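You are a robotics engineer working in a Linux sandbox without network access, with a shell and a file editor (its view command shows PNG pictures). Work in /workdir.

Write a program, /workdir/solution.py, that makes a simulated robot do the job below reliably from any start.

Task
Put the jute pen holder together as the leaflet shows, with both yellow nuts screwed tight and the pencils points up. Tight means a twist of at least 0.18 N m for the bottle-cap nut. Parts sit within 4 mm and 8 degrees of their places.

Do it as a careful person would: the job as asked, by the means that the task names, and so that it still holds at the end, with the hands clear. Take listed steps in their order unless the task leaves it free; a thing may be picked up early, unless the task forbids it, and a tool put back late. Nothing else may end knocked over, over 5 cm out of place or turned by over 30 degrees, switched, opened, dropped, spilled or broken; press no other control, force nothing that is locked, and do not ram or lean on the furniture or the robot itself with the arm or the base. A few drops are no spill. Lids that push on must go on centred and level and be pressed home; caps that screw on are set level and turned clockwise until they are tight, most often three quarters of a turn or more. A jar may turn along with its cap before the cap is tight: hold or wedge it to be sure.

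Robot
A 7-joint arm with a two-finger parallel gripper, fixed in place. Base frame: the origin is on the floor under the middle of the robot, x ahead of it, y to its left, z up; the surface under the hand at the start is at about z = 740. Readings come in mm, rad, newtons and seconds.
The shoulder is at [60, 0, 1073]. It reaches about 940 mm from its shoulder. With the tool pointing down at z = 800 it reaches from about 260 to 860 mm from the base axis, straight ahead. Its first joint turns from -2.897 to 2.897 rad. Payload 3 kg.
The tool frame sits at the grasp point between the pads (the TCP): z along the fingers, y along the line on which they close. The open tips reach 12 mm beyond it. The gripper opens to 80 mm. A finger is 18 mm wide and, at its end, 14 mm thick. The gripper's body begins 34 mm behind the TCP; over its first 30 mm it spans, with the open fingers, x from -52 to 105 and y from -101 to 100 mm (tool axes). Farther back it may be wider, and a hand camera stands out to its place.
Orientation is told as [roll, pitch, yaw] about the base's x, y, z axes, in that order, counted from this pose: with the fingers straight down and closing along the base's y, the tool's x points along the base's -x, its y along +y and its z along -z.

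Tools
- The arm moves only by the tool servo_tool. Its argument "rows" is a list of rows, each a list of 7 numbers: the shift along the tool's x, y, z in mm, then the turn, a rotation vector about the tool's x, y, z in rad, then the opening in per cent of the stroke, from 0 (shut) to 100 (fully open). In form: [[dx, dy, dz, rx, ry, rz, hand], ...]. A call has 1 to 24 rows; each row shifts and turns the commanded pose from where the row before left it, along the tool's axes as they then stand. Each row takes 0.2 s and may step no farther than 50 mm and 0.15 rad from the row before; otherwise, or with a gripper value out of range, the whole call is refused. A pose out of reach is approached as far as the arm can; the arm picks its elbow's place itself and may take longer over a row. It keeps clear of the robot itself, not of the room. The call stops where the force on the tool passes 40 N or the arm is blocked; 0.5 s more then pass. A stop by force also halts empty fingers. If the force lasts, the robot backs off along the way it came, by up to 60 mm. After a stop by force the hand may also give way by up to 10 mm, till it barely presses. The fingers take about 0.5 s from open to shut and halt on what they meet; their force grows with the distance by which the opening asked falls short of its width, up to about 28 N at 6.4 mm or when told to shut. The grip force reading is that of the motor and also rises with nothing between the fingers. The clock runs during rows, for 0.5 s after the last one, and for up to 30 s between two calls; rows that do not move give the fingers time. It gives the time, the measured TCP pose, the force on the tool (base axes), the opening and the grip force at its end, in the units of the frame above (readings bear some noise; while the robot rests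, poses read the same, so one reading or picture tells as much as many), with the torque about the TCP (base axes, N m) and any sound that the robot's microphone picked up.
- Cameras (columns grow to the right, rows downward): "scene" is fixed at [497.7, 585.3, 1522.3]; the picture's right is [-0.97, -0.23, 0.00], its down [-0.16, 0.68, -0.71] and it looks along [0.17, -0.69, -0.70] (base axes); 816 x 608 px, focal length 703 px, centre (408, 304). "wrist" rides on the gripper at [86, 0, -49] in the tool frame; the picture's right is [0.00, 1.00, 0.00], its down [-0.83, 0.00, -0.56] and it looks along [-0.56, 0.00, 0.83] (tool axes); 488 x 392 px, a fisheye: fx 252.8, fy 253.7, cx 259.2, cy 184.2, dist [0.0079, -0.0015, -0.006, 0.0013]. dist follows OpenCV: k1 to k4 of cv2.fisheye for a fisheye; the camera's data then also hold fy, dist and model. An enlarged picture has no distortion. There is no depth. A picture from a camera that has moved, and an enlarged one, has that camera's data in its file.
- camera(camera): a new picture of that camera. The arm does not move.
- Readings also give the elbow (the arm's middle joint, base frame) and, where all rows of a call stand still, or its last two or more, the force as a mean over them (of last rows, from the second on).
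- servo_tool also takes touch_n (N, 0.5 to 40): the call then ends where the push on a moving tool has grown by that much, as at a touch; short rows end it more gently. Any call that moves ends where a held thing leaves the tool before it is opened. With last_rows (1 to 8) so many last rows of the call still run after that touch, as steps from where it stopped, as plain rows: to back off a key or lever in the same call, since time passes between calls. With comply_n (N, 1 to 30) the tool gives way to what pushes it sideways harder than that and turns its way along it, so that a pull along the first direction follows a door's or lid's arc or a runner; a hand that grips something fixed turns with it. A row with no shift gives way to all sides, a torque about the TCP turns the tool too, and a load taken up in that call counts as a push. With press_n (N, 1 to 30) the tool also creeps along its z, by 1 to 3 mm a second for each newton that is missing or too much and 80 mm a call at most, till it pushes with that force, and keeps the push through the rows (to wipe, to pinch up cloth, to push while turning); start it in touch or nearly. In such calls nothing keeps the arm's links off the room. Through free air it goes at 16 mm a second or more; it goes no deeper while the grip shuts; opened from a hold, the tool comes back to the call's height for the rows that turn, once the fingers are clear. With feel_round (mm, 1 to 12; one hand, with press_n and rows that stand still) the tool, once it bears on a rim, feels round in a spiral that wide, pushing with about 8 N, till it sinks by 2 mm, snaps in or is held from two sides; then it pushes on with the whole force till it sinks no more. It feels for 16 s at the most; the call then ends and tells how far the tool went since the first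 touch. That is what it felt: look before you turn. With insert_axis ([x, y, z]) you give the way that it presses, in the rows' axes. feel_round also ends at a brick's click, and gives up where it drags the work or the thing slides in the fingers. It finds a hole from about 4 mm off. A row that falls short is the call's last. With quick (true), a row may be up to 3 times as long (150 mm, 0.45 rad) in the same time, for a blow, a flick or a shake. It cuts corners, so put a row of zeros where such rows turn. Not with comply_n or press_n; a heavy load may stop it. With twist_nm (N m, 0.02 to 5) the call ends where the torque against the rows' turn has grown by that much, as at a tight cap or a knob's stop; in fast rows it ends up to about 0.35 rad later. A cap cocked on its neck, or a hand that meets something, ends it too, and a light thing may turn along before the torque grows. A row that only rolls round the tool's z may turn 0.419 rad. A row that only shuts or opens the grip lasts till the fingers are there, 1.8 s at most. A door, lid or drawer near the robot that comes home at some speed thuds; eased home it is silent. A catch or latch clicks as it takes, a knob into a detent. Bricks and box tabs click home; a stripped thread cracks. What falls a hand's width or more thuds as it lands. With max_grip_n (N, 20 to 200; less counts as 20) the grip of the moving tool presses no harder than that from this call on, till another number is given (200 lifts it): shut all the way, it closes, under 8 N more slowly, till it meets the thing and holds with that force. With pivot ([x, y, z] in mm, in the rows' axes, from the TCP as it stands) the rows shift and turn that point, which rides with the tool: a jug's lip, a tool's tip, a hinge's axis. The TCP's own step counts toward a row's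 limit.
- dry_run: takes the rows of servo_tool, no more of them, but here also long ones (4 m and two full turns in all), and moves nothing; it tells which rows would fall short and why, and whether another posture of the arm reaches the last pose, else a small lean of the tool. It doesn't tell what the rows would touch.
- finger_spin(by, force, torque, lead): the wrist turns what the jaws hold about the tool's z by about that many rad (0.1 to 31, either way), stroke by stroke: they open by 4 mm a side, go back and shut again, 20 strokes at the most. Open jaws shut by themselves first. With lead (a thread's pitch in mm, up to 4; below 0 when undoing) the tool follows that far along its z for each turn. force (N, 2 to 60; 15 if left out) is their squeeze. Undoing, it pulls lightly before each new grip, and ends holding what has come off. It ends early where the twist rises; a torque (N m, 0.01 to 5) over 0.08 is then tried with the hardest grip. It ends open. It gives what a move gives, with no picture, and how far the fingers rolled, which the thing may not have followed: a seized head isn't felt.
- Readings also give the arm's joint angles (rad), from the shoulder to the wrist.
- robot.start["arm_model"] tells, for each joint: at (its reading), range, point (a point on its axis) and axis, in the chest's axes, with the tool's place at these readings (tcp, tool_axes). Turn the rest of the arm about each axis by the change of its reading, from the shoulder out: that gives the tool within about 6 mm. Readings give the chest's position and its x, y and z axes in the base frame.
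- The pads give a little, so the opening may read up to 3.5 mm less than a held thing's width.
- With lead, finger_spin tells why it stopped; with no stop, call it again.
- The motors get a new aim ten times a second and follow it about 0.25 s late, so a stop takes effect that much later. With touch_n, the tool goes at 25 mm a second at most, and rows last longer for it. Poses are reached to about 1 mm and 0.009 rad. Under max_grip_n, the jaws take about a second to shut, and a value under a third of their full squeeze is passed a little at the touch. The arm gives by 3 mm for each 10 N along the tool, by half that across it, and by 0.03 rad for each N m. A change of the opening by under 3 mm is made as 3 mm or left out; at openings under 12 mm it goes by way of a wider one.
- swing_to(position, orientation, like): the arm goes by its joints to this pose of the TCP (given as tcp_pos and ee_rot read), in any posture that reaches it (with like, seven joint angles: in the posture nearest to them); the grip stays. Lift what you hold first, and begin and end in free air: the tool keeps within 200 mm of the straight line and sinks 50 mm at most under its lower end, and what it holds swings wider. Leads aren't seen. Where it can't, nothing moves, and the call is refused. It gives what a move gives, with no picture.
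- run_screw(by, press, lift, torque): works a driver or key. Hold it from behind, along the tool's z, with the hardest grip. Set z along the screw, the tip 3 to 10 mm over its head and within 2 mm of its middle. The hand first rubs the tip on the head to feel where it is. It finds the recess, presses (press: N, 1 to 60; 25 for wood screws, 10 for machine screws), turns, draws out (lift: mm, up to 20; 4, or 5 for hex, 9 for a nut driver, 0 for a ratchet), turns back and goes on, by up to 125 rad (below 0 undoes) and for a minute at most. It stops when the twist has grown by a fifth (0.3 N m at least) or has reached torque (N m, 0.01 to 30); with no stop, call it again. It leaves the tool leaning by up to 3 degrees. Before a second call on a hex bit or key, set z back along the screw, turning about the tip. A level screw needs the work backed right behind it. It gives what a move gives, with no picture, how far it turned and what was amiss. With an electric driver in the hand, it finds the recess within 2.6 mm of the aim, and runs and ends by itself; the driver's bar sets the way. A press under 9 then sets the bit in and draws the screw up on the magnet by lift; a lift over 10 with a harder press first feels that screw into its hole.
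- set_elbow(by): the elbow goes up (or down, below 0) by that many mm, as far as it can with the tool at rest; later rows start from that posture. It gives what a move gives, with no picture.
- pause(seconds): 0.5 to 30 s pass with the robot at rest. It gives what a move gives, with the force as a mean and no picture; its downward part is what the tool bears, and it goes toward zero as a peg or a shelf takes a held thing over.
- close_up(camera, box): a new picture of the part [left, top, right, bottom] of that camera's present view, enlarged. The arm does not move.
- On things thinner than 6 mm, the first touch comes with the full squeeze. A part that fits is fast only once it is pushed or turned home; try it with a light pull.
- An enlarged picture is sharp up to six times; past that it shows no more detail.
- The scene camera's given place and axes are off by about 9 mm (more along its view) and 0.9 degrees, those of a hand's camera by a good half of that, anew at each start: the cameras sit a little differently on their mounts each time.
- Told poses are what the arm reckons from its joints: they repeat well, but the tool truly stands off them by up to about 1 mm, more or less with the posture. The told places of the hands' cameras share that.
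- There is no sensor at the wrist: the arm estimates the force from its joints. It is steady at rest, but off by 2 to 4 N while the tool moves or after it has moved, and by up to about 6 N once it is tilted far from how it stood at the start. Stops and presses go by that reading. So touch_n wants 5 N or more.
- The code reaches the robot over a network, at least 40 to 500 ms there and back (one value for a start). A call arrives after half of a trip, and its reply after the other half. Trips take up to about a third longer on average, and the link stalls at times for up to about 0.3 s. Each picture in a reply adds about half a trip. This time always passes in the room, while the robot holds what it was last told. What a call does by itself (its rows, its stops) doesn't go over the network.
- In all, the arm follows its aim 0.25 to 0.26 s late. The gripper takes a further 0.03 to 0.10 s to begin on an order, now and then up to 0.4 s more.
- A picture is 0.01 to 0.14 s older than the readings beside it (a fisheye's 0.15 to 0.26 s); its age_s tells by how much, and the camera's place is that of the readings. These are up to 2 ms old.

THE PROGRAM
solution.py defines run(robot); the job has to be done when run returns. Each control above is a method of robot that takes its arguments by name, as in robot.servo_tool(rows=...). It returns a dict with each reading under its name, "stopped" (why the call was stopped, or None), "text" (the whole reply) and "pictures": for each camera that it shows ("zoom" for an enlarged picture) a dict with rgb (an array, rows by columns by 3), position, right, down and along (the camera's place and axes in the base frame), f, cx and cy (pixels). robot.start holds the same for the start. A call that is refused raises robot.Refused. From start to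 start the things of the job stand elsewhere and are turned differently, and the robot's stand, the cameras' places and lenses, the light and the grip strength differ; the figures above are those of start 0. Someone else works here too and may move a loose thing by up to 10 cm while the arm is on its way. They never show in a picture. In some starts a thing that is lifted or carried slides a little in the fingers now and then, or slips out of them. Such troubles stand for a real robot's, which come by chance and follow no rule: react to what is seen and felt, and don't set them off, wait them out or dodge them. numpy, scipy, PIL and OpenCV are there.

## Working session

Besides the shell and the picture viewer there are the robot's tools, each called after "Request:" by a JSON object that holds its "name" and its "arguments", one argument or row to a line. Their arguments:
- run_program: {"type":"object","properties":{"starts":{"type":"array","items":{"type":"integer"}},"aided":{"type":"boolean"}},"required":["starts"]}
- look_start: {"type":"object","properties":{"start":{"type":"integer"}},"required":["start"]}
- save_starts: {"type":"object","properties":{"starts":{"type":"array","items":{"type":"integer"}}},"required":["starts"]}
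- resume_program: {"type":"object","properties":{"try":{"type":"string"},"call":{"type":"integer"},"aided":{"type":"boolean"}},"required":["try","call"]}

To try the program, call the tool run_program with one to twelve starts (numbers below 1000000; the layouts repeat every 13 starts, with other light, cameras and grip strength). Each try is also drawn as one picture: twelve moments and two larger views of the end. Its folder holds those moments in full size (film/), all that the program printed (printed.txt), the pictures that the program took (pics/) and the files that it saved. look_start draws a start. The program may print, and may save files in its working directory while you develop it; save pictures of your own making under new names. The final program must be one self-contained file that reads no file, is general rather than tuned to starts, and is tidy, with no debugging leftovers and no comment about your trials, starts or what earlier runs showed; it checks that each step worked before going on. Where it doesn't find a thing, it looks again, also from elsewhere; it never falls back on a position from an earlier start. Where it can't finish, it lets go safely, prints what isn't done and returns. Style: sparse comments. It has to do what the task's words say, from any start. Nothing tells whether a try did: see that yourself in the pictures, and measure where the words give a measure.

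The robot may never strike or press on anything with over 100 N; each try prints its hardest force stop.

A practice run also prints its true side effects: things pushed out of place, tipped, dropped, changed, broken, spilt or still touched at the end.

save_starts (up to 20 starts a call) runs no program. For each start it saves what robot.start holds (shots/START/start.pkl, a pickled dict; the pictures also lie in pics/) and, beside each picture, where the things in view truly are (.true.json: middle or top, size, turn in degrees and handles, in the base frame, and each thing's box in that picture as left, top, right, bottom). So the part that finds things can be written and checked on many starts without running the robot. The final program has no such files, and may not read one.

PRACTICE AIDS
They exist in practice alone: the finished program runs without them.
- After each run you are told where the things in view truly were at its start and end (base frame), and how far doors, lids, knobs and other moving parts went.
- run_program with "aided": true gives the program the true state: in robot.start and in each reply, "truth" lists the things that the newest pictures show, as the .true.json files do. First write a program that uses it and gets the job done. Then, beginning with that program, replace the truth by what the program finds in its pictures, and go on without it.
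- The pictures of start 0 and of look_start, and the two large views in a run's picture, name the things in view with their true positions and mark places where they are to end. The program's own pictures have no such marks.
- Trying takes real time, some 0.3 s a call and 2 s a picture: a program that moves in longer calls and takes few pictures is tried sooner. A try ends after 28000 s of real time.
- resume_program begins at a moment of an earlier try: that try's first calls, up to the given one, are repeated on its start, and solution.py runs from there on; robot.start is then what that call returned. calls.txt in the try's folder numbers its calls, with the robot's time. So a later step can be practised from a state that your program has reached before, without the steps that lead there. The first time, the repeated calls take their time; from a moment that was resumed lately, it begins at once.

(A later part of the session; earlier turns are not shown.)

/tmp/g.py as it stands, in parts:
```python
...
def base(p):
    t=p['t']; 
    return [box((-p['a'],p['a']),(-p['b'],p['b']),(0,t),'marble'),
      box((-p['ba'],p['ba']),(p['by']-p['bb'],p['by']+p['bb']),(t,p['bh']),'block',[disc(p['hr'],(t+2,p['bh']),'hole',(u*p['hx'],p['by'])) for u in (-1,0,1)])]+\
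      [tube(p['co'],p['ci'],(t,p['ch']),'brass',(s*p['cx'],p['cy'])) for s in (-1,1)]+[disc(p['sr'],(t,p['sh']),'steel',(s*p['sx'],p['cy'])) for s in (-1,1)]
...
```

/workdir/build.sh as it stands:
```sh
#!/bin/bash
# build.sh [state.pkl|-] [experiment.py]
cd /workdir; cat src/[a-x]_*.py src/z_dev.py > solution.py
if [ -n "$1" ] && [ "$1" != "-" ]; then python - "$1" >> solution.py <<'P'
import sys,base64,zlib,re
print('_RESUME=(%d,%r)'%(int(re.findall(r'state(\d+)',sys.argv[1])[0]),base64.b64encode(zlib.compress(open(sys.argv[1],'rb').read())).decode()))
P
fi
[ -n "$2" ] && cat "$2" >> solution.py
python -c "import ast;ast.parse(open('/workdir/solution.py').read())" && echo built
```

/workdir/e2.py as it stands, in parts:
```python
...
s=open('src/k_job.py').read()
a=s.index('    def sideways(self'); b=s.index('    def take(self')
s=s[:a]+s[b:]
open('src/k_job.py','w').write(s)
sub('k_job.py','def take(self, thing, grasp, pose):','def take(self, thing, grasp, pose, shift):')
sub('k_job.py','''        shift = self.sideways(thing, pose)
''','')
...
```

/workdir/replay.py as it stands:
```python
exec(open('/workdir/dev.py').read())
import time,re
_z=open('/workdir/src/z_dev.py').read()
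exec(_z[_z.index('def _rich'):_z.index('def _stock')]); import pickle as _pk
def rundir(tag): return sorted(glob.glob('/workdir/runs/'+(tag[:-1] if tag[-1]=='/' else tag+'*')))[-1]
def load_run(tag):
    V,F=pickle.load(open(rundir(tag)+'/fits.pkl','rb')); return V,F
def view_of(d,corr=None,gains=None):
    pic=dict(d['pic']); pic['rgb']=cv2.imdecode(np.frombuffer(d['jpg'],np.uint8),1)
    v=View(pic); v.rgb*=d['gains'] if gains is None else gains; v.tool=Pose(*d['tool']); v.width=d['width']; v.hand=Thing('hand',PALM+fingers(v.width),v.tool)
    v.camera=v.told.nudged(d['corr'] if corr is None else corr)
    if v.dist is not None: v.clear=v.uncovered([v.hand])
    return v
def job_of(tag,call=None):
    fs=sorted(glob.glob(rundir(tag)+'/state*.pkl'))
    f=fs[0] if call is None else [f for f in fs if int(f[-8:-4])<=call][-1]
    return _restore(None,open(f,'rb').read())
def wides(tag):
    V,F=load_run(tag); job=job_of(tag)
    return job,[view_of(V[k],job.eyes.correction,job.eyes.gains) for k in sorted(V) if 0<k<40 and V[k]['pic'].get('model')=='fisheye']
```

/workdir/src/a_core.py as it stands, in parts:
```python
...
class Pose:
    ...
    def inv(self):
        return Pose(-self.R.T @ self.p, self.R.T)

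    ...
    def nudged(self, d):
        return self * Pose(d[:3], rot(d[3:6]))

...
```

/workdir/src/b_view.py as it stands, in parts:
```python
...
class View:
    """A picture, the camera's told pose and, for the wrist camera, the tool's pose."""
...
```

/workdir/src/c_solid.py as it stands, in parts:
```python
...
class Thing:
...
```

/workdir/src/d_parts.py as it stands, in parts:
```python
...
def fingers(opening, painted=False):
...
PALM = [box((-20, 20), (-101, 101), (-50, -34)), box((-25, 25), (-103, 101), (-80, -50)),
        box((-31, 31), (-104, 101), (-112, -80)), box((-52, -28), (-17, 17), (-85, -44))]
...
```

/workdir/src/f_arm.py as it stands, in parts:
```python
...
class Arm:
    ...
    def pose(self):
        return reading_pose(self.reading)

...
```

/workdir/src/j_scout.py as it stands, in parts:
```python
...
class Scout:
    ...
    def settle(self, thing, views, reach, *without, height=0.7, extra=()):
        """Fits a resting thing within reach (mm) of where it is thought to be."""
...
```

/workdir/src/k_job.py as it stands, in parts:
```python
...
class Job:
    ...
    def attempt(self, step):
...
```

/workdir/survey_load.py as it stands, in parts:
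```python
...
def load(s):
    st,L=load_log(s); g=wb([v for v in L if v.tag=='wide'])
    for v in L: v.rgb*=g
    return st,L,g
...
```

View /workdir/runs/059_start426/film.png

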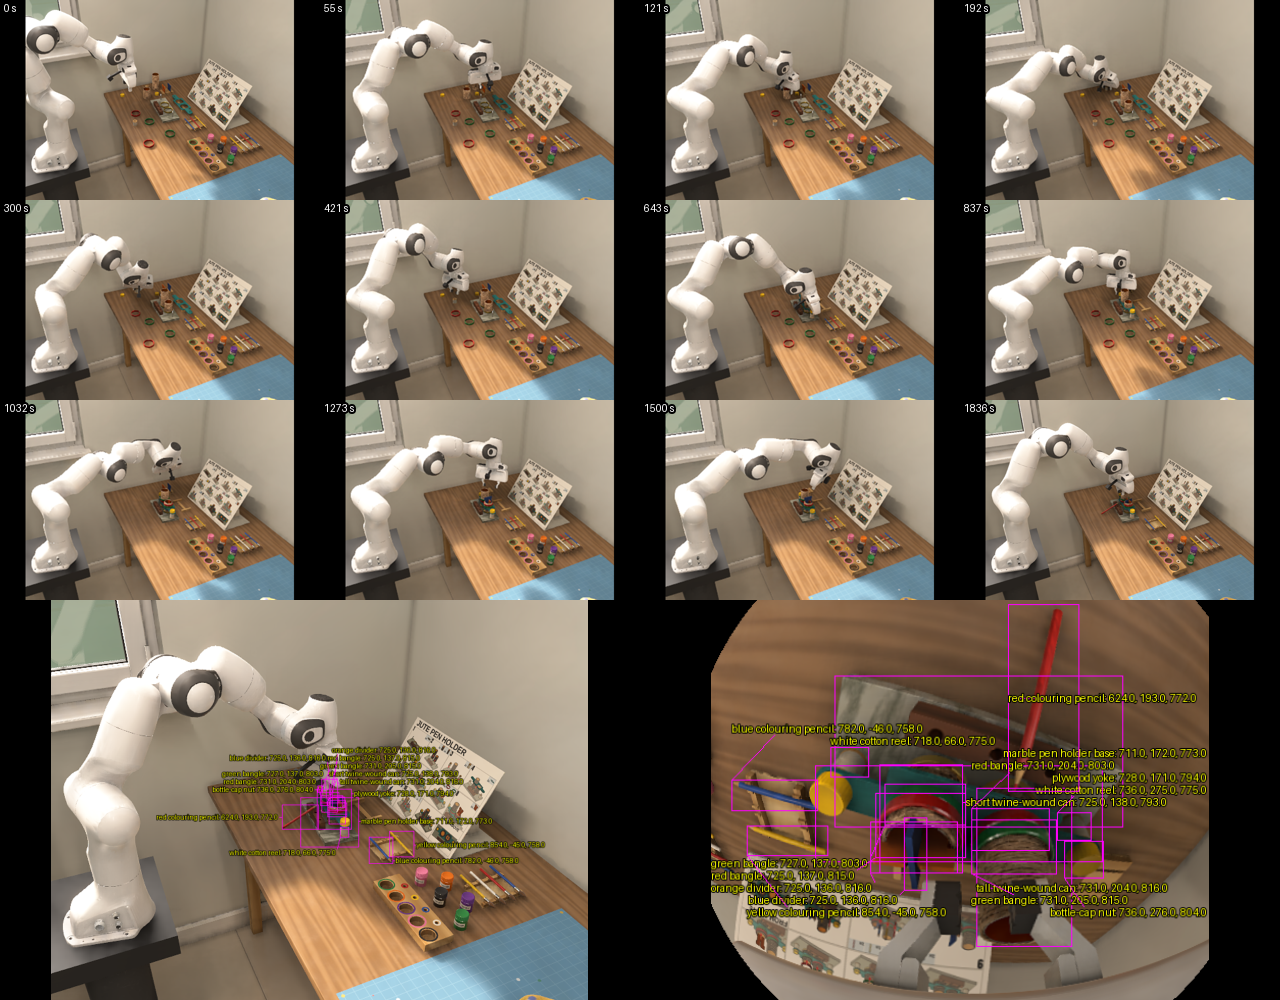

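```bash
cd /workdir && cat > mont2.py <<'E'
import sys,glob,cv2,numpy as np
run,lo,hi,nc,w=sys.argv[1],int(sys.argv[2]),int(sys.argv[3]),int(sys.argv[4]),int(sys.argv[5])
fs=sorted((int(f.split('/')[-1].split('_')[0]),f) for f in glob.glob(f'runs/{run}/pics/*.png'))
ims=[]
for n,f in fs:
    if lo<=n<=hi:
        im=cv2.imread(f); s=w/max(im.shape[:2]); im=cv2.resize(im,None,fx=s,fy=s,interpolation=cv2.INTER_AREA)
        c=np.zeros((w,w,3),np.uint8); c[:im.shape[0],:im.shape[1]]=im[:w,:w]
        cv2.putText(c,str(n),(4,16),0,.55,(0,0,0),3); cv2.putText(c,str(n),(4,16),0,.55,(255,255,255),1); ims.append(c)
while len(ims)%nc: ims.append(ims[0]*0)
cv2.imwrite('v/a.png',np.vstack([np.hstack(ims[i:i+nc]) for i in range(0,len(ims),nc)]))
E
python mont2.py 059_start426 699 786 6 260
```

```text
(no output)
```

View /workdir/v/a.png

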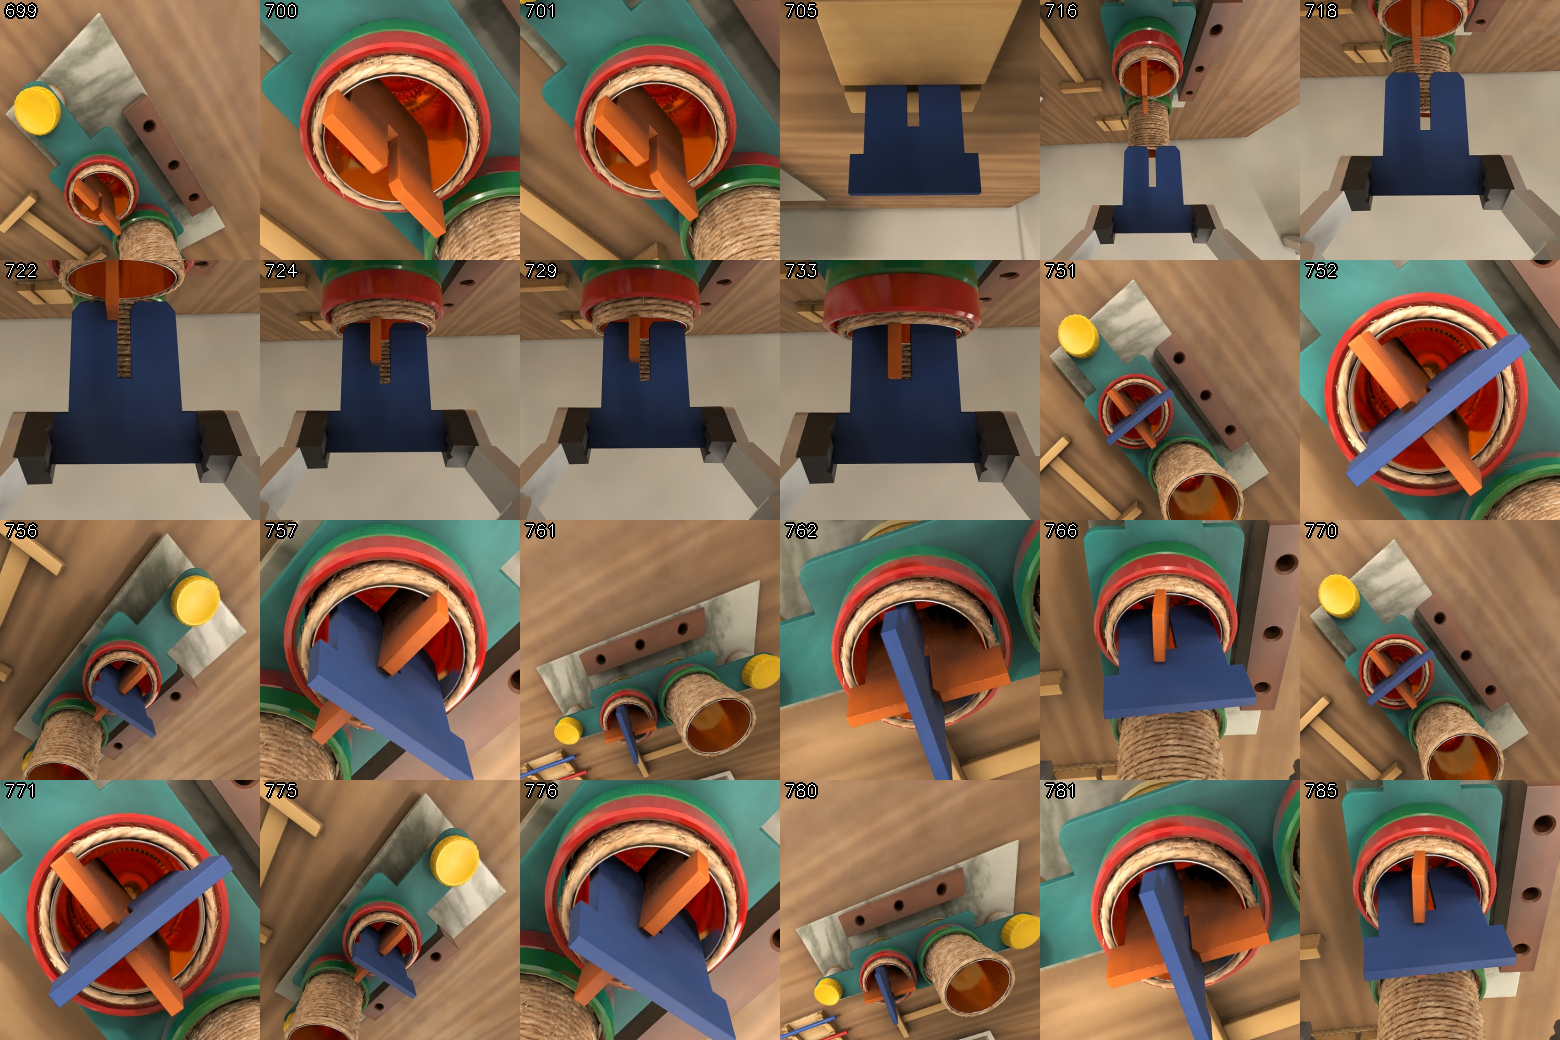

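```bash
cd /workdir && ls runs/059_start426/pics | grep png | sort -n | awk -F_ '$1>999' | tr '\n' ' ' | sed 's/_zoom.png//g; s/_wrist.png/w/g'; python mont2.py 059_start426 916 1130 8 195
```

```text
1003 1004 1008 1009 1013 1014 1015 1019 1023 1024 1028 1029 1031 1036 1040 1053w 1055w 1057 1061 1065 1076 1081w 1083 1088 1093w 1095 1100 1105w 1107 1108 1110 1118 1120w 1122w 1126 1131 1135 1145 1150w 1152 1156 1161w 1163 1164 
```

View /workdir/v/a.png

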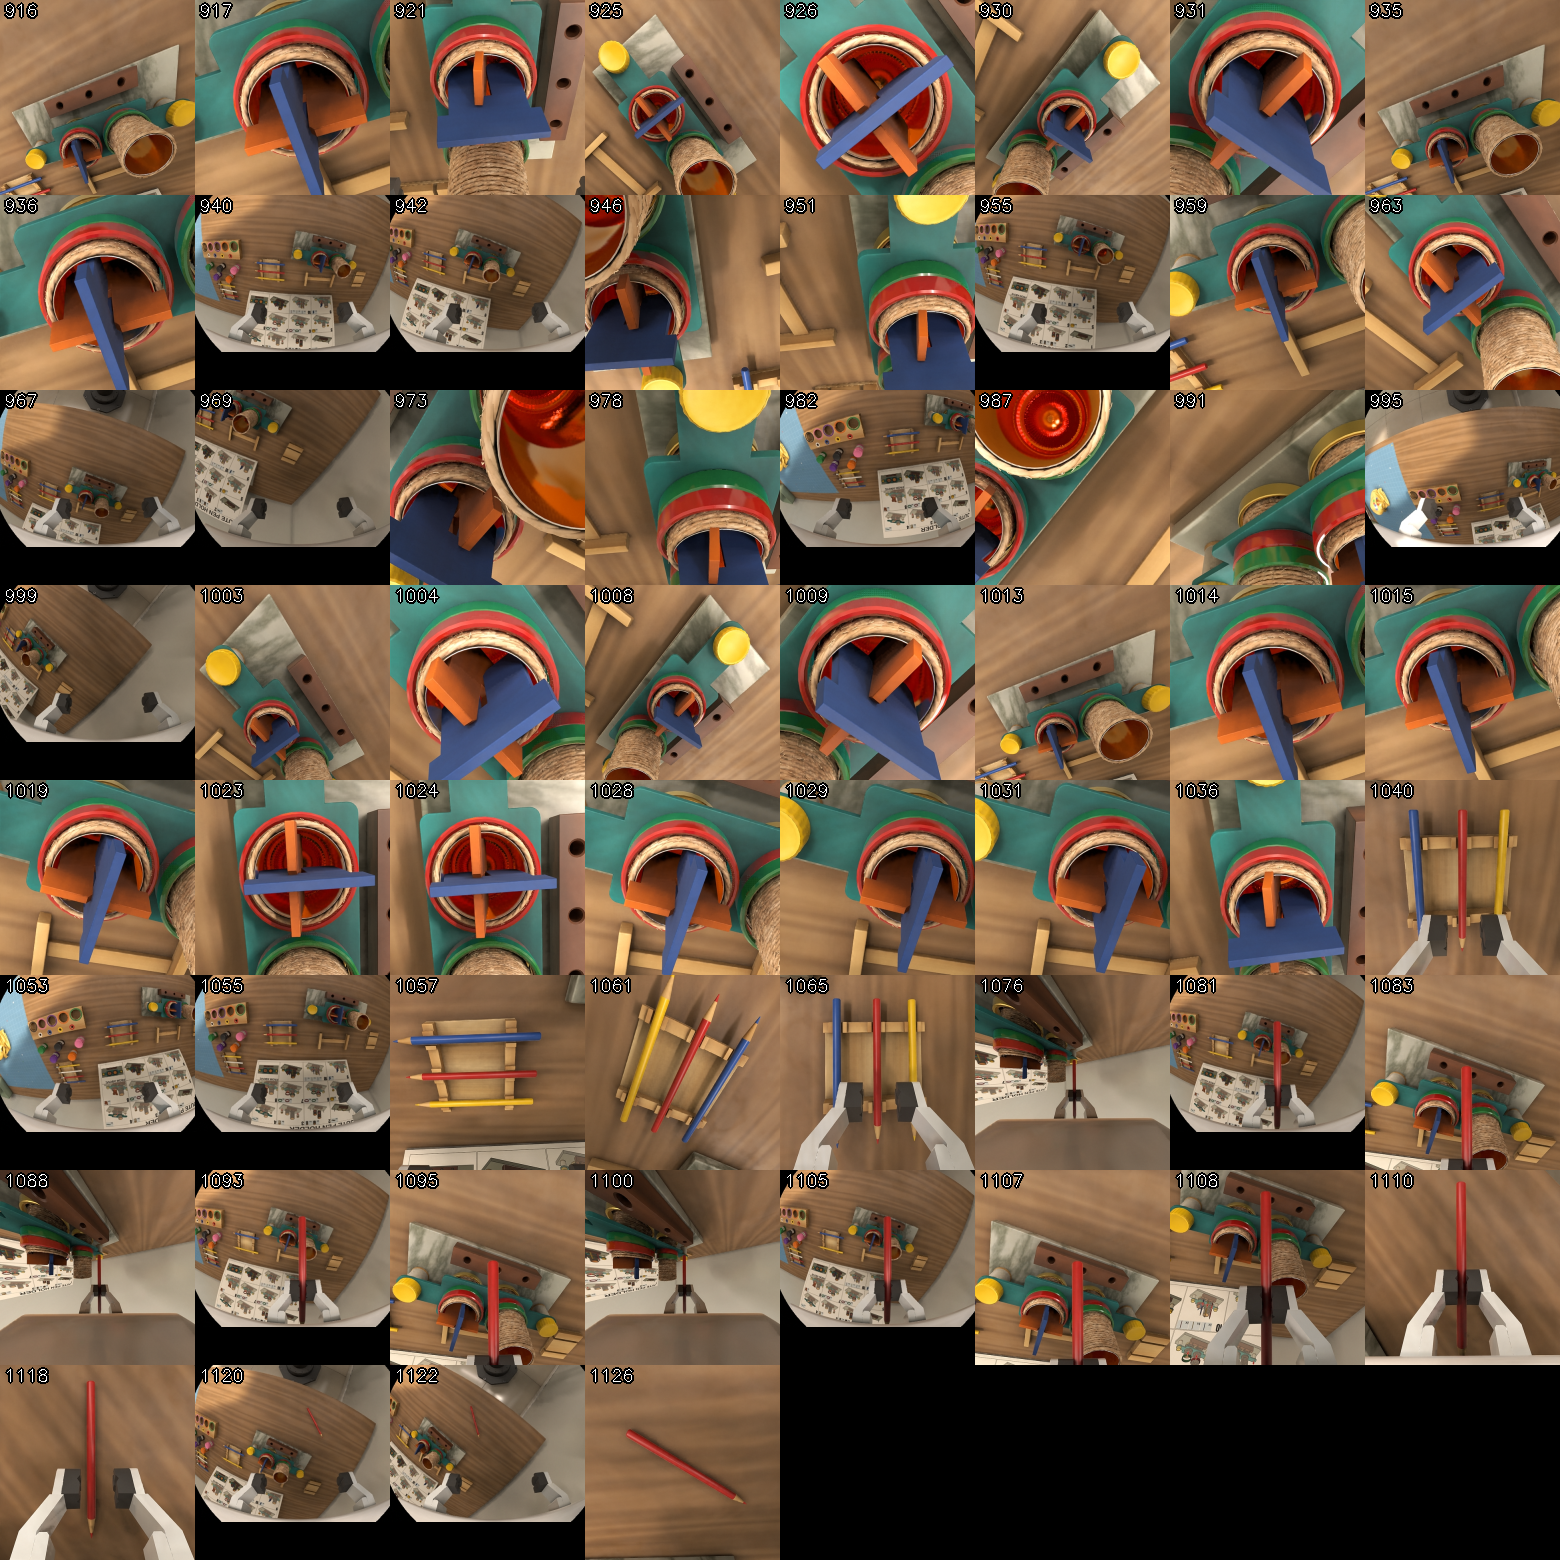

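```bash
cd /workdir && python mont2.py 059_start426 1131 1170 8 195 && cp v/a.png v/b1.png && ls runs/059_start428/pics | grep png | sort -n | awk -F_ '$1>600' | tr '\n' ' ' | sed 's/_zoom.png//g; s/_wrist.png/w/g' && python mont2.py 059_start428 610 740 8 195 && python -c "
import cv2,numpy as np
cv2.imwrite('v/a.png',np.vstack([cv2.imread('v/b1.png'),cv2.imread('v/a.png')]))"
```

```text
609 610 611 615w 618w 622 626 630w 634w 636w 641w 645w 649w 651w 653w 657 661 666w 670w 672w 676w 680w 684 688 693 697 701w 703w 705w 709 713 717 721 726w 730 734 738w 740w 744w 748w 753 757 761 765 769 773 777w 779w 781w 786 790 794 804 806 810 812 816 827 828 829 830 831 835 846 848 852 858 862 874 876 880 886 890 901 903 908 912 919 
```

View /workdir/v/a.png

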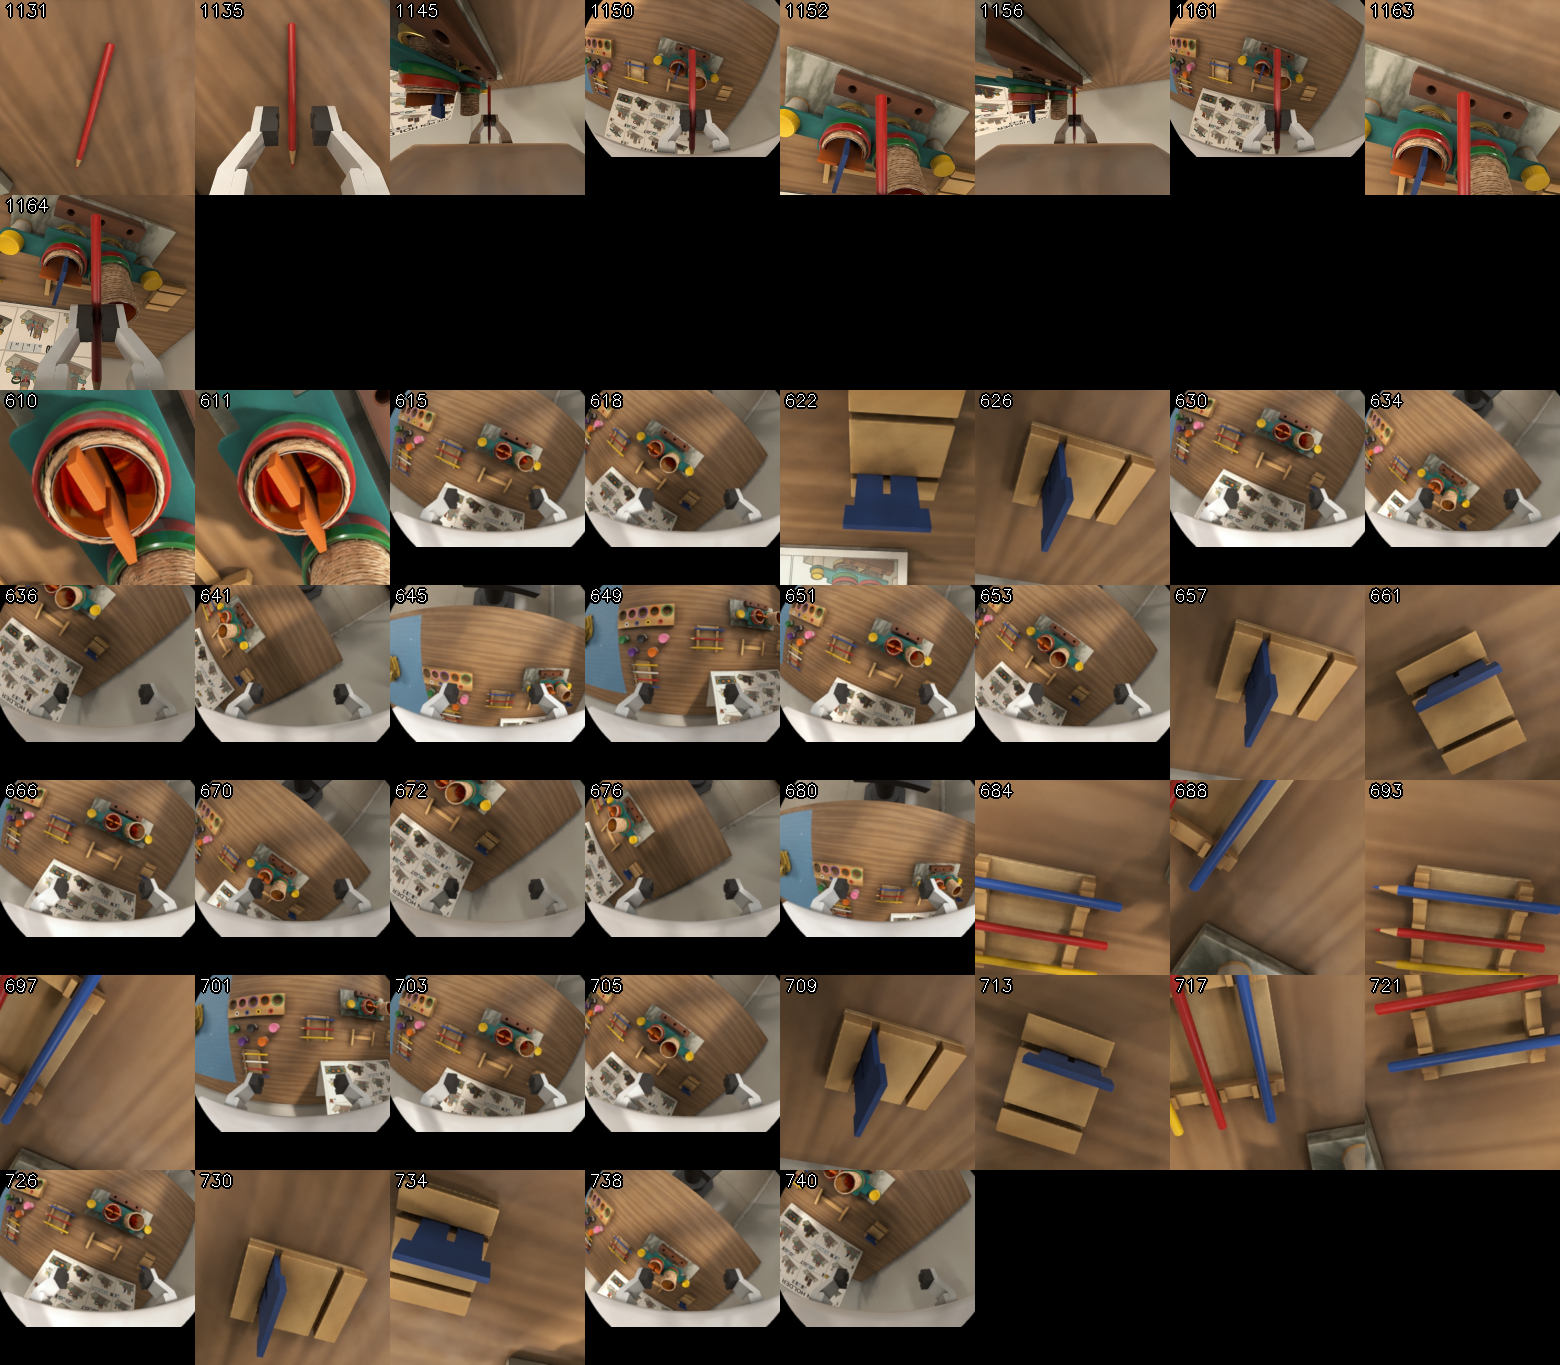

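```bash
cd /workdir && cat > x_short.py <<'E'
_LIM=[9,2200]
def _experiment(job):
    while len(job.left)>2 and job.left[0].attempts<(5 if len(job.left)<8 else 14) and job.scout.searches<1: job.attempt(job.left[0])
E
./build.sh - x_short.py
```

```text
built
```

Request:
{"name": "run_program", "arguments": {
  "starts": [426,428],
  "aided": true
}}

```text
start 426: the program ran to its end; ended at 982 s after 583 calls; force stops 0; side effects: none; picture: runs/060_start426/film.png
truly, at the start (base frame, mm): marble pen holder base middle [713.0, 172.0, 773.0], turned -94.0 degrees; tall twine-wound can middle [779.0, 463.0, 798.0], turned -134.0 degrees; short twine-wound can middle [672.0, 370.0, 775.0], turned -139.0 degrees; white cotton reel middle [712.0, 465.0, 757.0], turned 104.0 degrees; white cotton reel middle [490.0, 102.0, 757.0], turned 65.0 degrees; plywood yoke middle [843.0, 174.0, 758.0], turned -90.0 degrees; red bangle middle [531.0, 211.0, 746.0], turned 150.0 degrees; green bangle middle [643.0, -58.0, 746.0], turned 71.0 degrees; green bangle middle [579.0, 96.0, 746.0], turned -2.0 degrees; red bangle middle [500.0, -89.0, 746.0], turned 122.0 degrees; orange divider middle [805.0, 379.0, 772.0], turned -90.0 degrees; blue divider middle [849.0, 379.0, 772.0], turned -90.0 degrees; red colouring pencil middle [820.0, -46.0, 758.0], turned -180.0 degrees; yellow colouring pencil middle [854.0, -45.0, 758.0], turned 0.0 degrees; blue colouring pencil middle [782.0, -46.0, 758.0], turned 0.0 degrees; bottle-cap nut middle [522.0, 457.0, 747.0], turned -154.0 degrees
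truly, at the end (base frame, mm): marble pen holder base middle [712.0, 172.0, 773.0], turned -95.0 degrees; tall twine-wound can middle [732.0, 204.0, 816.0], turned -110.0 degrees; short twine-wound can middle [725.0, 138.0, 793.0], turned -155.0 degrees; white cotton reel middle [738.0, 276.0, 775.0], turned 19.0 degrees; white cotton reel middle [719.0, 67.0, 775.0], turned 3.0 degrees; plywood yoke middle [729.0, 171.0, 794.0], turned -95.0 degrees; red bangle middle [731.0, 204.0, 803.0], turned 145.0 degrees; green bangle middle [726.0, 139.0, 803.0], turned 26.0 degrees; green bangle middle [731.0, 204.0, 815.0], turned 3.0 degrees; red bangle middle [726.0, 138.0, 815.0], turned 77.0 degrees; orange divider middle [724.0, 137.0, 816.0], turned -95.0 degrees; blue divider middle [724.0, 138.0, 816.0], turned -5.0 degrees; red colouring pencil middle [676.0, 217.0, 828.0], turned 20.0 degrees; yellow colouring pencil middle [854.0, -45.0, 758.0], turned 0.0 degrees; blue colouring pencil middle [782.0, -46.0, 758.0], turned 0.0 degrees; bottle-cap nut middle [738.0, 276.0, 804.0], turned 8.0 degrees
calls 583 clock 982.1 left 2 setbacks 0

start 428: the program ran to its end; ended at 868 s after 432 calls; force stops 1, the hardest at 96 N; side effects: none; picture: runs/060_start428/film.png
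truly, at the start (base frame, mm): marble pen holder base middle [534.0, 326.0, 773.0], turned -84.0 degrees; tall twine-wound can middle [434.0, 558.0, 798.0], turned -88.0 degrees; short twine-wound can middle [532.0, 551.0, 775.0], turned -34.0 degrees; white cotton reel middle [301.0, 450.0, 757.0], turned -87.0 degrees; white cotton reel middle [316.0, 539.0, 757.0], turned 3.0 degrees; plywood yoke middle [678.0, 336.0, 758.0], turned -87.0 degrees; red bangle middle [464.0, 84.0, 746.0], turned -85.0 degrees; green bangle middle [360.0, 182.0, 746.0], turned 138.0 degrees; green bangle middle [323.0, 71.0, 746.0], turned 148.0 degrees; red bangle middle [554.0, 128.0, 746.0], turned -120.0 degrees; orange divider middle [629.0, 539.0, 772.0], turned -87.0 degrees; blue divider middle [673.0, 541.0, 772.0], turned -87.0 degrees; red colouring pencil middle [667.0, 116.0, 758.0], turned -177.0 degrees; yellow colouring pencil middle [701.0, 118.0, 758.0], turned 3.0 degrees; blue colouring pencil middle [629.0, 114.0, 758.0], turned 3.0 degrees; bottle-cap nut middle [665.0, 643.0, 747.0], turned -3.0 degrees
truly, at the end (base frame, mm): marble pen holder base middle [533.0, 326.0, 773.0], turned -84.0 degrees; tall twine-wound can middle [518.0, 400.0, 791.0], turned 10.0 degrees; short twine-wound can middle [563.0, 288.0, 791.0], turned 115.0 degrees; white cotton reel middle [301.0, 450.0, 757.0], turned -87.0 degrees; white cotton reel middle [316.0, 539.0, 757.0], turned 3.0 degrees; plywood yoke middle [678.0, 336.0, 758.0], turned -87.0 degrees; red bangle middle [464.0, 84.0, 746.0], turned -85.0 degrees; green bangle middle [360.0, 182.0, 746.0], turned 138.0 degrees; green bangle middle [323.0, 71.0, 746.0], turned 148.0 degrees; red bangle middle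 [554.0, 128.0, 746.0], turned -120.0 degrees; orange divider middle [629.0, 539.0, 772.0], turned -87.0 degrees; blue divider middle [673.0, 541.0, 772.0], turned -87.0 degrees; red colouring pencil middle [667.0, 116.0, 758.0], turned -177.0 degrees; yellow colouring pencil middle [701.0, 118.0, 758.0], turned 3.0 degrees; blue colouring pencil middle [629.0, 114.0, 758.0], turned 3.0 degrees; bottle-cap nut middle [665.0, 643.0, 747.0], turned -3.0 degrees
Trying to fit the tall can: the tall can slipped out.
Trying to fit the short can: the way was blocked.
Trying to fit the short can: the short can slipped out.
Trying to fit the short can: the short can has slid in the fingers.
calls 432 clock 867.3 left 22 setbacks 4
```

```bash
cd /workdir && cp final_v3.py solution.py; python an.py 060_start426 | tail -8 | cut -c1-300; python an.py 060_start428 | cut -c1-420; grep -n "stock table" -A1 runs/060_start428/log.txt | tail -1 | cut -c1-600; grep -n "passed its limit" -B8 -A6 runs/060_start428/log.txt | cut -c1-240
```

```text
 457 red bangle     c0.1+0.0 t-10 rm12.0 sl 175: 93 |put c0.3 rm6.7 l0: 75 b86 68 s91 53 > low69.4 60 True
 484 orange divider c3.0+2.4 t32 rm12.0 sl 10: 93(e2.9) |put c0.3 rm4.7 l0: 96(e2.2) b85 95(e2.0) s96 95(e1.8) > low47.8 b92 91 True
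 515 orange divider 92
 516 blue divider   c1.4+2.1 t-38 rm12.0 sl 16: 98 |put c0.7 rm4.9 l2: 91 b76 93 o91 85 > 79 o70 89 > low50.3 b94 93 True
 554 orange divider 86
 555 blue divider   95
 556 orange divider 86
 557 red pencil     c1.4+0.5 t70 rm4.1 sl 48: 99 |put c0.4 rm8.3 l0: 77 b88 87 b78 92 > low21.1 99(e1.8) True
##### 060_start428

   0 short can      c0.0+0.0 t-0 rm9.1 sl 79: 96(e1.8) |put c0.0 rm12.0 l0: 92(e2.0) b90(e1.8) 95 b80(e1.7) 92(e1.7) > low18.0 88(e1.7) True
  86 tall can       c0.0+0.0 t-0 rm12.0 sl 137: 97 |put c0.0 rm12.0 l0: <stopped: the held thing left the tool; the commanded pose is now the m> <!!! SETBACK the tall can slipped out>
  99 tall can       12 b59 14 b52 3 <SEARCH tall can [537.07 384.88 914.72]> 55(e8.1) <CONFIRM False tall can [517.5 373.  782.1] tilt 90 TRUTH [([521.0, 369.0, 799.0], -12.0, 74)]> 36 <CONFIRM False tall can [610.3 347.6 764.1] tilt 90 TRUTH [([521.0, 369.0, 799.0], -12.0, 74)]> 30 <CONFIRM False tall can [604.4 398.4 764.1] tilt 90 TRUTH [([521.0, 369.0, 799.0], -12.0, 74)]> 69(e1.7) <CONFIRM True tall can [520.8 3
 162 tall can      
 165 short can      20(e6.5) b77 21(e4.9) b65 56(e10.8) False
 174 short can      c0.0+0.1 t-0 rm4.6 sl 220: 51(e12.2) 23(e4.6) b78 21(e5.4) b65 52(e11.5) False
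 189 short can      c0.0+0.1 t-0 rm4.3 sl 221: 55(e12.9) 24(e5.0) b79(e1.6) 24(e5.2) b66 54(e11.0) False
 204 short can      c0.0+0.1 t-0 rm4.6 sl 218: 60(e13.8)
 208 short can      c0.0+0.1 t-0 rm7.4 sl 211: 59(e12.8) |put c0.1 rm4.3 l0: 48(e10.9) b88 38 b85(e2.1) <stopped: stopped in row 5: the force on the tool passed its limit at 9> <!!! SETBACK the way was blocked> STOP-57
 224 short can      |put c0.2 rm10.3 l0: <!!! SETBACK the short can slipped out>
 227 short can      12 b56 14 b59 9 <SEARCH short can [561.15 294.97 887.86]> 88 <CONFIRM True short can [564.1 251.5 788.1] tilt 80 TRUTH [([565.0, 251.0, 789.0], 86.0, 80)]> False
 252 short can      c2.9+1.6 t-54 rm6.9 sl 158: 89 |put c0.2 rm7.4 l0: 54(e7.0) b70(e1.9) 63 b48(e1.7) <!!! SETBACK the short can has slid in the fingers>
 271 short can      |put c0.3 rm8.6 l0: 56 b68 46 b61 STOP12 <touch error -5.1> 44 b68(e2.0) STOP10 <touch error -2.7> 42 b68(e2.0) STOP11 <touch error -3.8> 36 b61(e1.9) 37 > low17.1 17(e13.1) b80(e1.7) 19 b62 9(e13.6) <SEARCH short can [552.79 296.19 792.42]> 38(e9.9) <CONFIRM False short can [559.7 291.  782.1] tilt 90 TRUTH [([563.0, 288.0, 791.0], 115.0, 76)]> 67 <CONFIRM True short can [512.1 421.7 782.1] tilt 
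 330 short can      <planning rough=True True 15.5s> STOPOVER c7.0+0.3 t-78 rm10.5 sl 151: 80
 332 short can      <planning rough=True True 15.2s> STOPOVER c7.0+0.3 t-78 rm8.6 sl 148: 83(e9.0)
 334 short can      <planning rough=True True 17.1s> STOPOVER c12.9+7.2 t-68 rm1.0 sl 162: 45(e13.7) <SEARCH short can [515.99 399.08 782.23]> 54(e5.0) <CONFIRM False short can [561.7 289.5 782.1] tilt 90 TRUTH [([563.0, 288.0, 791.0], 115.0, 76)]> 80 <CONFIRM True short can [511.2 423.3 785.3] tilt 80 TRUTH [([563.0, 288.0, 791.0], 115.0, 76)]> False
 360 short can      <blockers ['tall can']> STOPOVER c0.9+0.2 t-30 rm12.0 sl 213: t27 <SEARCH tall can [520.78 369.36 797.39]> t27 <CONFIRM False tall can [577.2 278.6 782.1] tilt 90 TRUTH [([518.0, 400.0, 791.0], 10.0, 81)]> t43(e9.2) <CONFIRM False tall can [517.1 400.  782.1] tilt 90 TRUTH [([518.0, 400.0, 791.0], 10.0, 81)]> t33 <CONFIRM False tall can [603.8 394.6 764.1] tilt 90 TRUTH [([518.0, 400.0, 791.0], 10
7-[  53   84.4]     base [533.2 326.7]; yoke [677.3 338.1]; tall can [431.2 556.9]; short can [528.6 552.1]; orange divider [627.  541.5]; blue pencil [628.9 131.5]; red pencil [666.5 133.3]; yellow pencil [700.4 136.4]; red bangle [465.5  84.1]; red bangle [552.8 129.3]; green bangle [359.4 180. ]; green bangle [324.4  70.2]; nut [661.5 644.4]; nut [436.4 209. ]; reel [311.9 538.6]; reel [297.7 448.4]
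348-[ 220  406.7]         truth err [-1.08  0.44 -0.96] tilt 0 mine 0.0
349-[ 221  409.8]       move ok err [ 2.24 -0.43  4.59] mrad [ 7.  4. -3.] F [3.6, -1.2, 9.3] 
350-[ 222  409.8]     fit short can      sh 0.38 d [-0.   -0.03  5.15] deg [-0.  0.  0.] 0.1s
351-[ 222  409.8]     fit short can      sh 0.44 d [-7.13 -0.06 -0.08] deg [0.8 2.  0.5] 0.2s
352-[ 222  409.8]     fit short can      sh 0.31 d [ 1.64 -0.13 -1.2 ] deg [-0.3 -0.5  0.2] 0.1s
353-[ 222  409.8]     fit base           sh 0.85 d [ 2.72 -0.22  2.27] deg [-0.  -0.   0.1] 0.2s
354-[ 222  409.8]         truth err [1.6  0.19 1.31] tilt 0 mine 0.0
355-[ 222  409.8]   sight (30, 'base') foot 54.7 offset [ 2.72 -0.22  0.  ]
356:[ 223  412.6]   stopped: stopped in row 5: the force on the tool passed its limit at 96 N (the readings are from after the stop); the commanded pose is now the measured one F [4.6, -3.2, 9.5] T [0.07, 0.45, 0.06]
357-[ 223  412.6]       move STOP err [ 8.51 -0.7  22.34] mrad [ 18.   3. -11.] F [4.6, -3.2, 9.5] 
358-[ 223  412.6] !!! SETBACK the way was blocked
359-[ 223  412.6]       at [564.4 294.5 844.1] q [0.52 0.45 0.01 2.1  0.01 0.59 0.58]
360-[ 224  413.6]       move STOP err [ -0.55   1.31 -57.39] mrad [-3. -3.  2.] F [2.6, -1.5, 6.7] touch
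361-[ 224  413.6] === STEP fit the short can [33. 16. 18.]
362-[ 224  413.6] STATE short can
```

```bash
cd /workdir && cat src/b_view.py | sed -n 1,45p; sed -n 100,142p src/f_arm.py; cat > t_426.py <<'E'
exec(open('/workdir/replay.py').read())
import json
job=job_of('060_start426/',557); V,F=load_run('060_start426/')
d=V[max(V)]; v0=view_of(d); mount=v0.tool.inv()*v0.told
print('corr',job.eyes.correction*[1,1,1,1e3,1e3,1e3],'table',job.world.table,'gains',job.eyes.gains,'base',job.world.base.pose.p,np.degrees(job.world.base.pose.yaw))
def tv(n,width,run='059_start426'):
    f=glob.glob(f'runs/{run}/pics/{n:03d}_*.png')[0]; pic=json.load(open(f[:-3]+'json')); pic['rgb']=cv2.imread(f)[...,::-1]
    v=View(pic); v.rgb*=job.eyes.gains; v.tool=v.told*mount.inv(); v.width=width; v.hand=Thing('hand',PALM+fingers(width),v.tool); v.camera=v.told.nudged(job.eyes.correction); return v
if __name__=='__main__':
  for n,w in ((699,13),(716,49),(751,58),(756,58),(761,58),(1076,6),(1083,6),(1088,6),(1145,6),(1163,6)):
    v=tv(n,w); s,sh=job.scout.settle(job.world.base,[v],8)
    print(n,'tool',v.tool.p.round(1),'base',s.pose.p.round(1),round(np.degrees(s.pose.yaw),1),'share %.2f'%sh, 'mean',v.rgb.mean().round())
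  for k in sorted(V):
    if k>515: print('dev',k,np.round(V[k]['tool'][0],1))
  for n in (718,722,724,729,733): print(n,tv(n,49).tool.p.round(1))
E
OMP_NUM_THREADS=1 python t_426.py
```

```text
# ---------------------------------------------------------------- pictures

class View:
    """A picture, the camera's told pose and, for the wrist camera, the tool's pose."""

    def __init__(self, picture, mount=None, width=None):
        self.rgb = np.asarray(picture["rgb"])[..., :3].astype(np.float32)
        u, _, vt = np.linalg.svd(np.array([picture["right"], picture["down"], picture["along"]]).T)
        self.told = Pose(picture["position"], u @ vt)
        self.camera = self.told
        self.tool = self.told * mount.inv() if mount else None
        self.width = width
        self.f = np.array([picture["f"], picture.get("fy", picture["f"])])
        self.centre = np.array([picture["cx"], picture["cy"]])
        self.dist = picture.get("dist") if picture.get("model") == "fisheye" else None

    def pixels(self, local):
        """Pixel coordinates of points given in the camera's axes."""
        if self.dist is None:
            xy = local[..., :2] / np.maximum(local[..., 2:], 1e-3)
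        else:
            r = np.maximum(np.linalg.norm(local[..., :2], axis=-1, keepdims=True), 1e-9)
            t = np.arctan2(r, local[..., 2:])
            xy = local[..., :2] / r * t * np.polyval([*self.dist[::-1], 1], t * t)
        return xy * self.f + self.centre - 0.5

    def project(self, points, camera=None):
        camera = camera or self.camera
        return self.pixels((np.asarray(points, float) - camera.p) @ camera.R)

    def rays(self, uv):
        """Directions of pixels in the camera's axes."""
        xy = (uv + 0.5 - self.centre) / self.f
        if self.dist is None:
            return unit(np.column_stack([xy, np.ones(len(xy))]))
        r = np.maximum(np.linalg.norm(xy, axis=1), 1e-9)
        t = np.linspace(0, 1.5, 200)
        t = np.interp(r, t * np.polyval([*self.dist[::-1], 1], t * t), t)
        return np.column_stack([xy / r[:, None] * np.sin(t)[:, None], np.cos(t)])

    def render(self, things):
        """Depth and paint of these things at every third pixel."""
        h, w = self.rgb.shape[:2]
        self.lens = View(self.robot.start["pictures"]["wrist"])
        self.mount, self.pictures = arm.pose.inv() * self.lens.told, 1
        self.correction = np.zeros(6)
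        self.gains = 1 / LAMPLIGHT

    def camera(self, tool):
        return (tool * self.mount).nudged(self.correction)

    def correct(self, view):
        view.camera = view.told.nudged(self.correction)
        if view.dist is not None:
            view.clear = view.uncovered([view.hand])
        return view

    def wrist(self, picture):
        view = View(picture)
        view.rgb *= self.gains
        self.pictures += 1
        off = (self.arm.pose * self.mount).inv() * view.told
        self.mount = self.mount.nudged(np.r_[off.p, rotvec(off.R)] / self.pictures)
        view.tool, view.width = view.told * self.mount.inv(), self.arm.width
        view.hand = Thing("hand", PALM + fingers(view.width), view.tool)
        return self.correct(view)

    def wide(self):
        return self.wrist(self.robot.camera(camera="wrist")["pictures"]["wrist"])

    def zoom(self, points, margin):
        """A close-up of these points and of margin (mm) round them."""
        camera = self.camera(self.arm.pose)
        around = np.vstack([camera.R.T[:2], -camera.R.T[:2]]) * margin
        uv = self.lens.project((np.reshape(points, (-1, 1, 3)) + around).reshape(-1, 3), camera)
        size = self.lens.rgb.shape[1::-1]
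        low, high = np.clip(uv.min(0), 0, size), np.clip(uv.max(0), 0, size)
        if (high - low).min() < 12:
            return self.wide()
        reply = self.robot.close_up(camera="wrist", box=[float(v) for v in (*low, *high)])
        return self.wrist(reply["pictures"]["zoom"])

    def looking_at(self, point, axes, distance):
        """The tool's pose that shows the point from that far, clear of the fingers."""
        camera = self.camera(Pose(R=axes))
        return Pose(point - distance * camera.R @ rot(EX * 8 * DEG) @ EZ - camera.p, axes)
corr [-4.12  -4.719 -2.948 -3.626  3.818  3.199] table 739.5604109150365 gains [1.    1.086 1.174] base [711.874 172.143 739.56 ] -95.15658580561622
699 tool [730.  149.6 926. ] base [711.  172.2 739.6] -94.8 share 0.94 mean 120.0
716 tool [724.1 136.3 938. ] base [711.2 172.5 739.6] -94.8 share 0.83 mean 120.0
751 tool [755.1 177.4 917.8] base [710.8 172.7 739.6] -94.8 share 0.76 mean 114.0
756 tool [713.8 146.4 929.7] base [711.2 172.1 740. ] -94.8 share 0.81 mean 111.0
761 tool [736.5 136.3 929.5] base [710.9 172.6 739.6] -94.8 share 0.92 mean 114.0
1076 tool [669.3 213.3 899.8] base [711.1 172.2 739.8] -94.9 share 0.77 mean 110.0
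1083 tool [688.6 167.7 920.8] base [711.2 172.3 739.8] -94.8 share 0.87 mean 112.0
1088 tool [671.  212.3 896.8] base [711.2 172.4 739.7] -94.9 share 0.79 mean 113.0
1145 tool [666.2 204.8 880. ] base [711.  172.3 739.5] -94.9 share 0.74 mean 102.0
1163 tool [686.3 168.7 914.4] base [710.9 172.2 739.8] -94.8 share 0.85 mean 110.0
dev 516 [730.1 150.1 926.4]
dev 520 [846.7 379.1 846.8]
dev 531 [724.3 137.2 938.1]
dev 533 [725.  135.9 912.4]
dev 537 [724.3 135.6 889.8]
dev 539 [724.5 135.1 876.8]
dev 543 [723.6 136.4 861.9]
dev 553 [730.8 149.6 929.1]
dev 554 [730.8 149.6 929.1]
dev 555 [730.8 149.6 929.1]
dev 556 [730.8 149.6 929.1]
dev 557 [730.8 149.6 929.1]
dev 561 [813.5 -51.8 808.3]
dev 571 [670.3 214.2 900.2]
dev 573 [670.9 213.6 873. ]
dev 577 [670.5 213.9 851.1]
dev 583 [670.9 214.5 930.9]
718 [724.  135.3 911.4]
722 [724.3 135.8 888.7]
724 [724.5 136.2 875.9]
729 [723.9 136.2 876.2]
733 [724.8 137.5 863.9]
```

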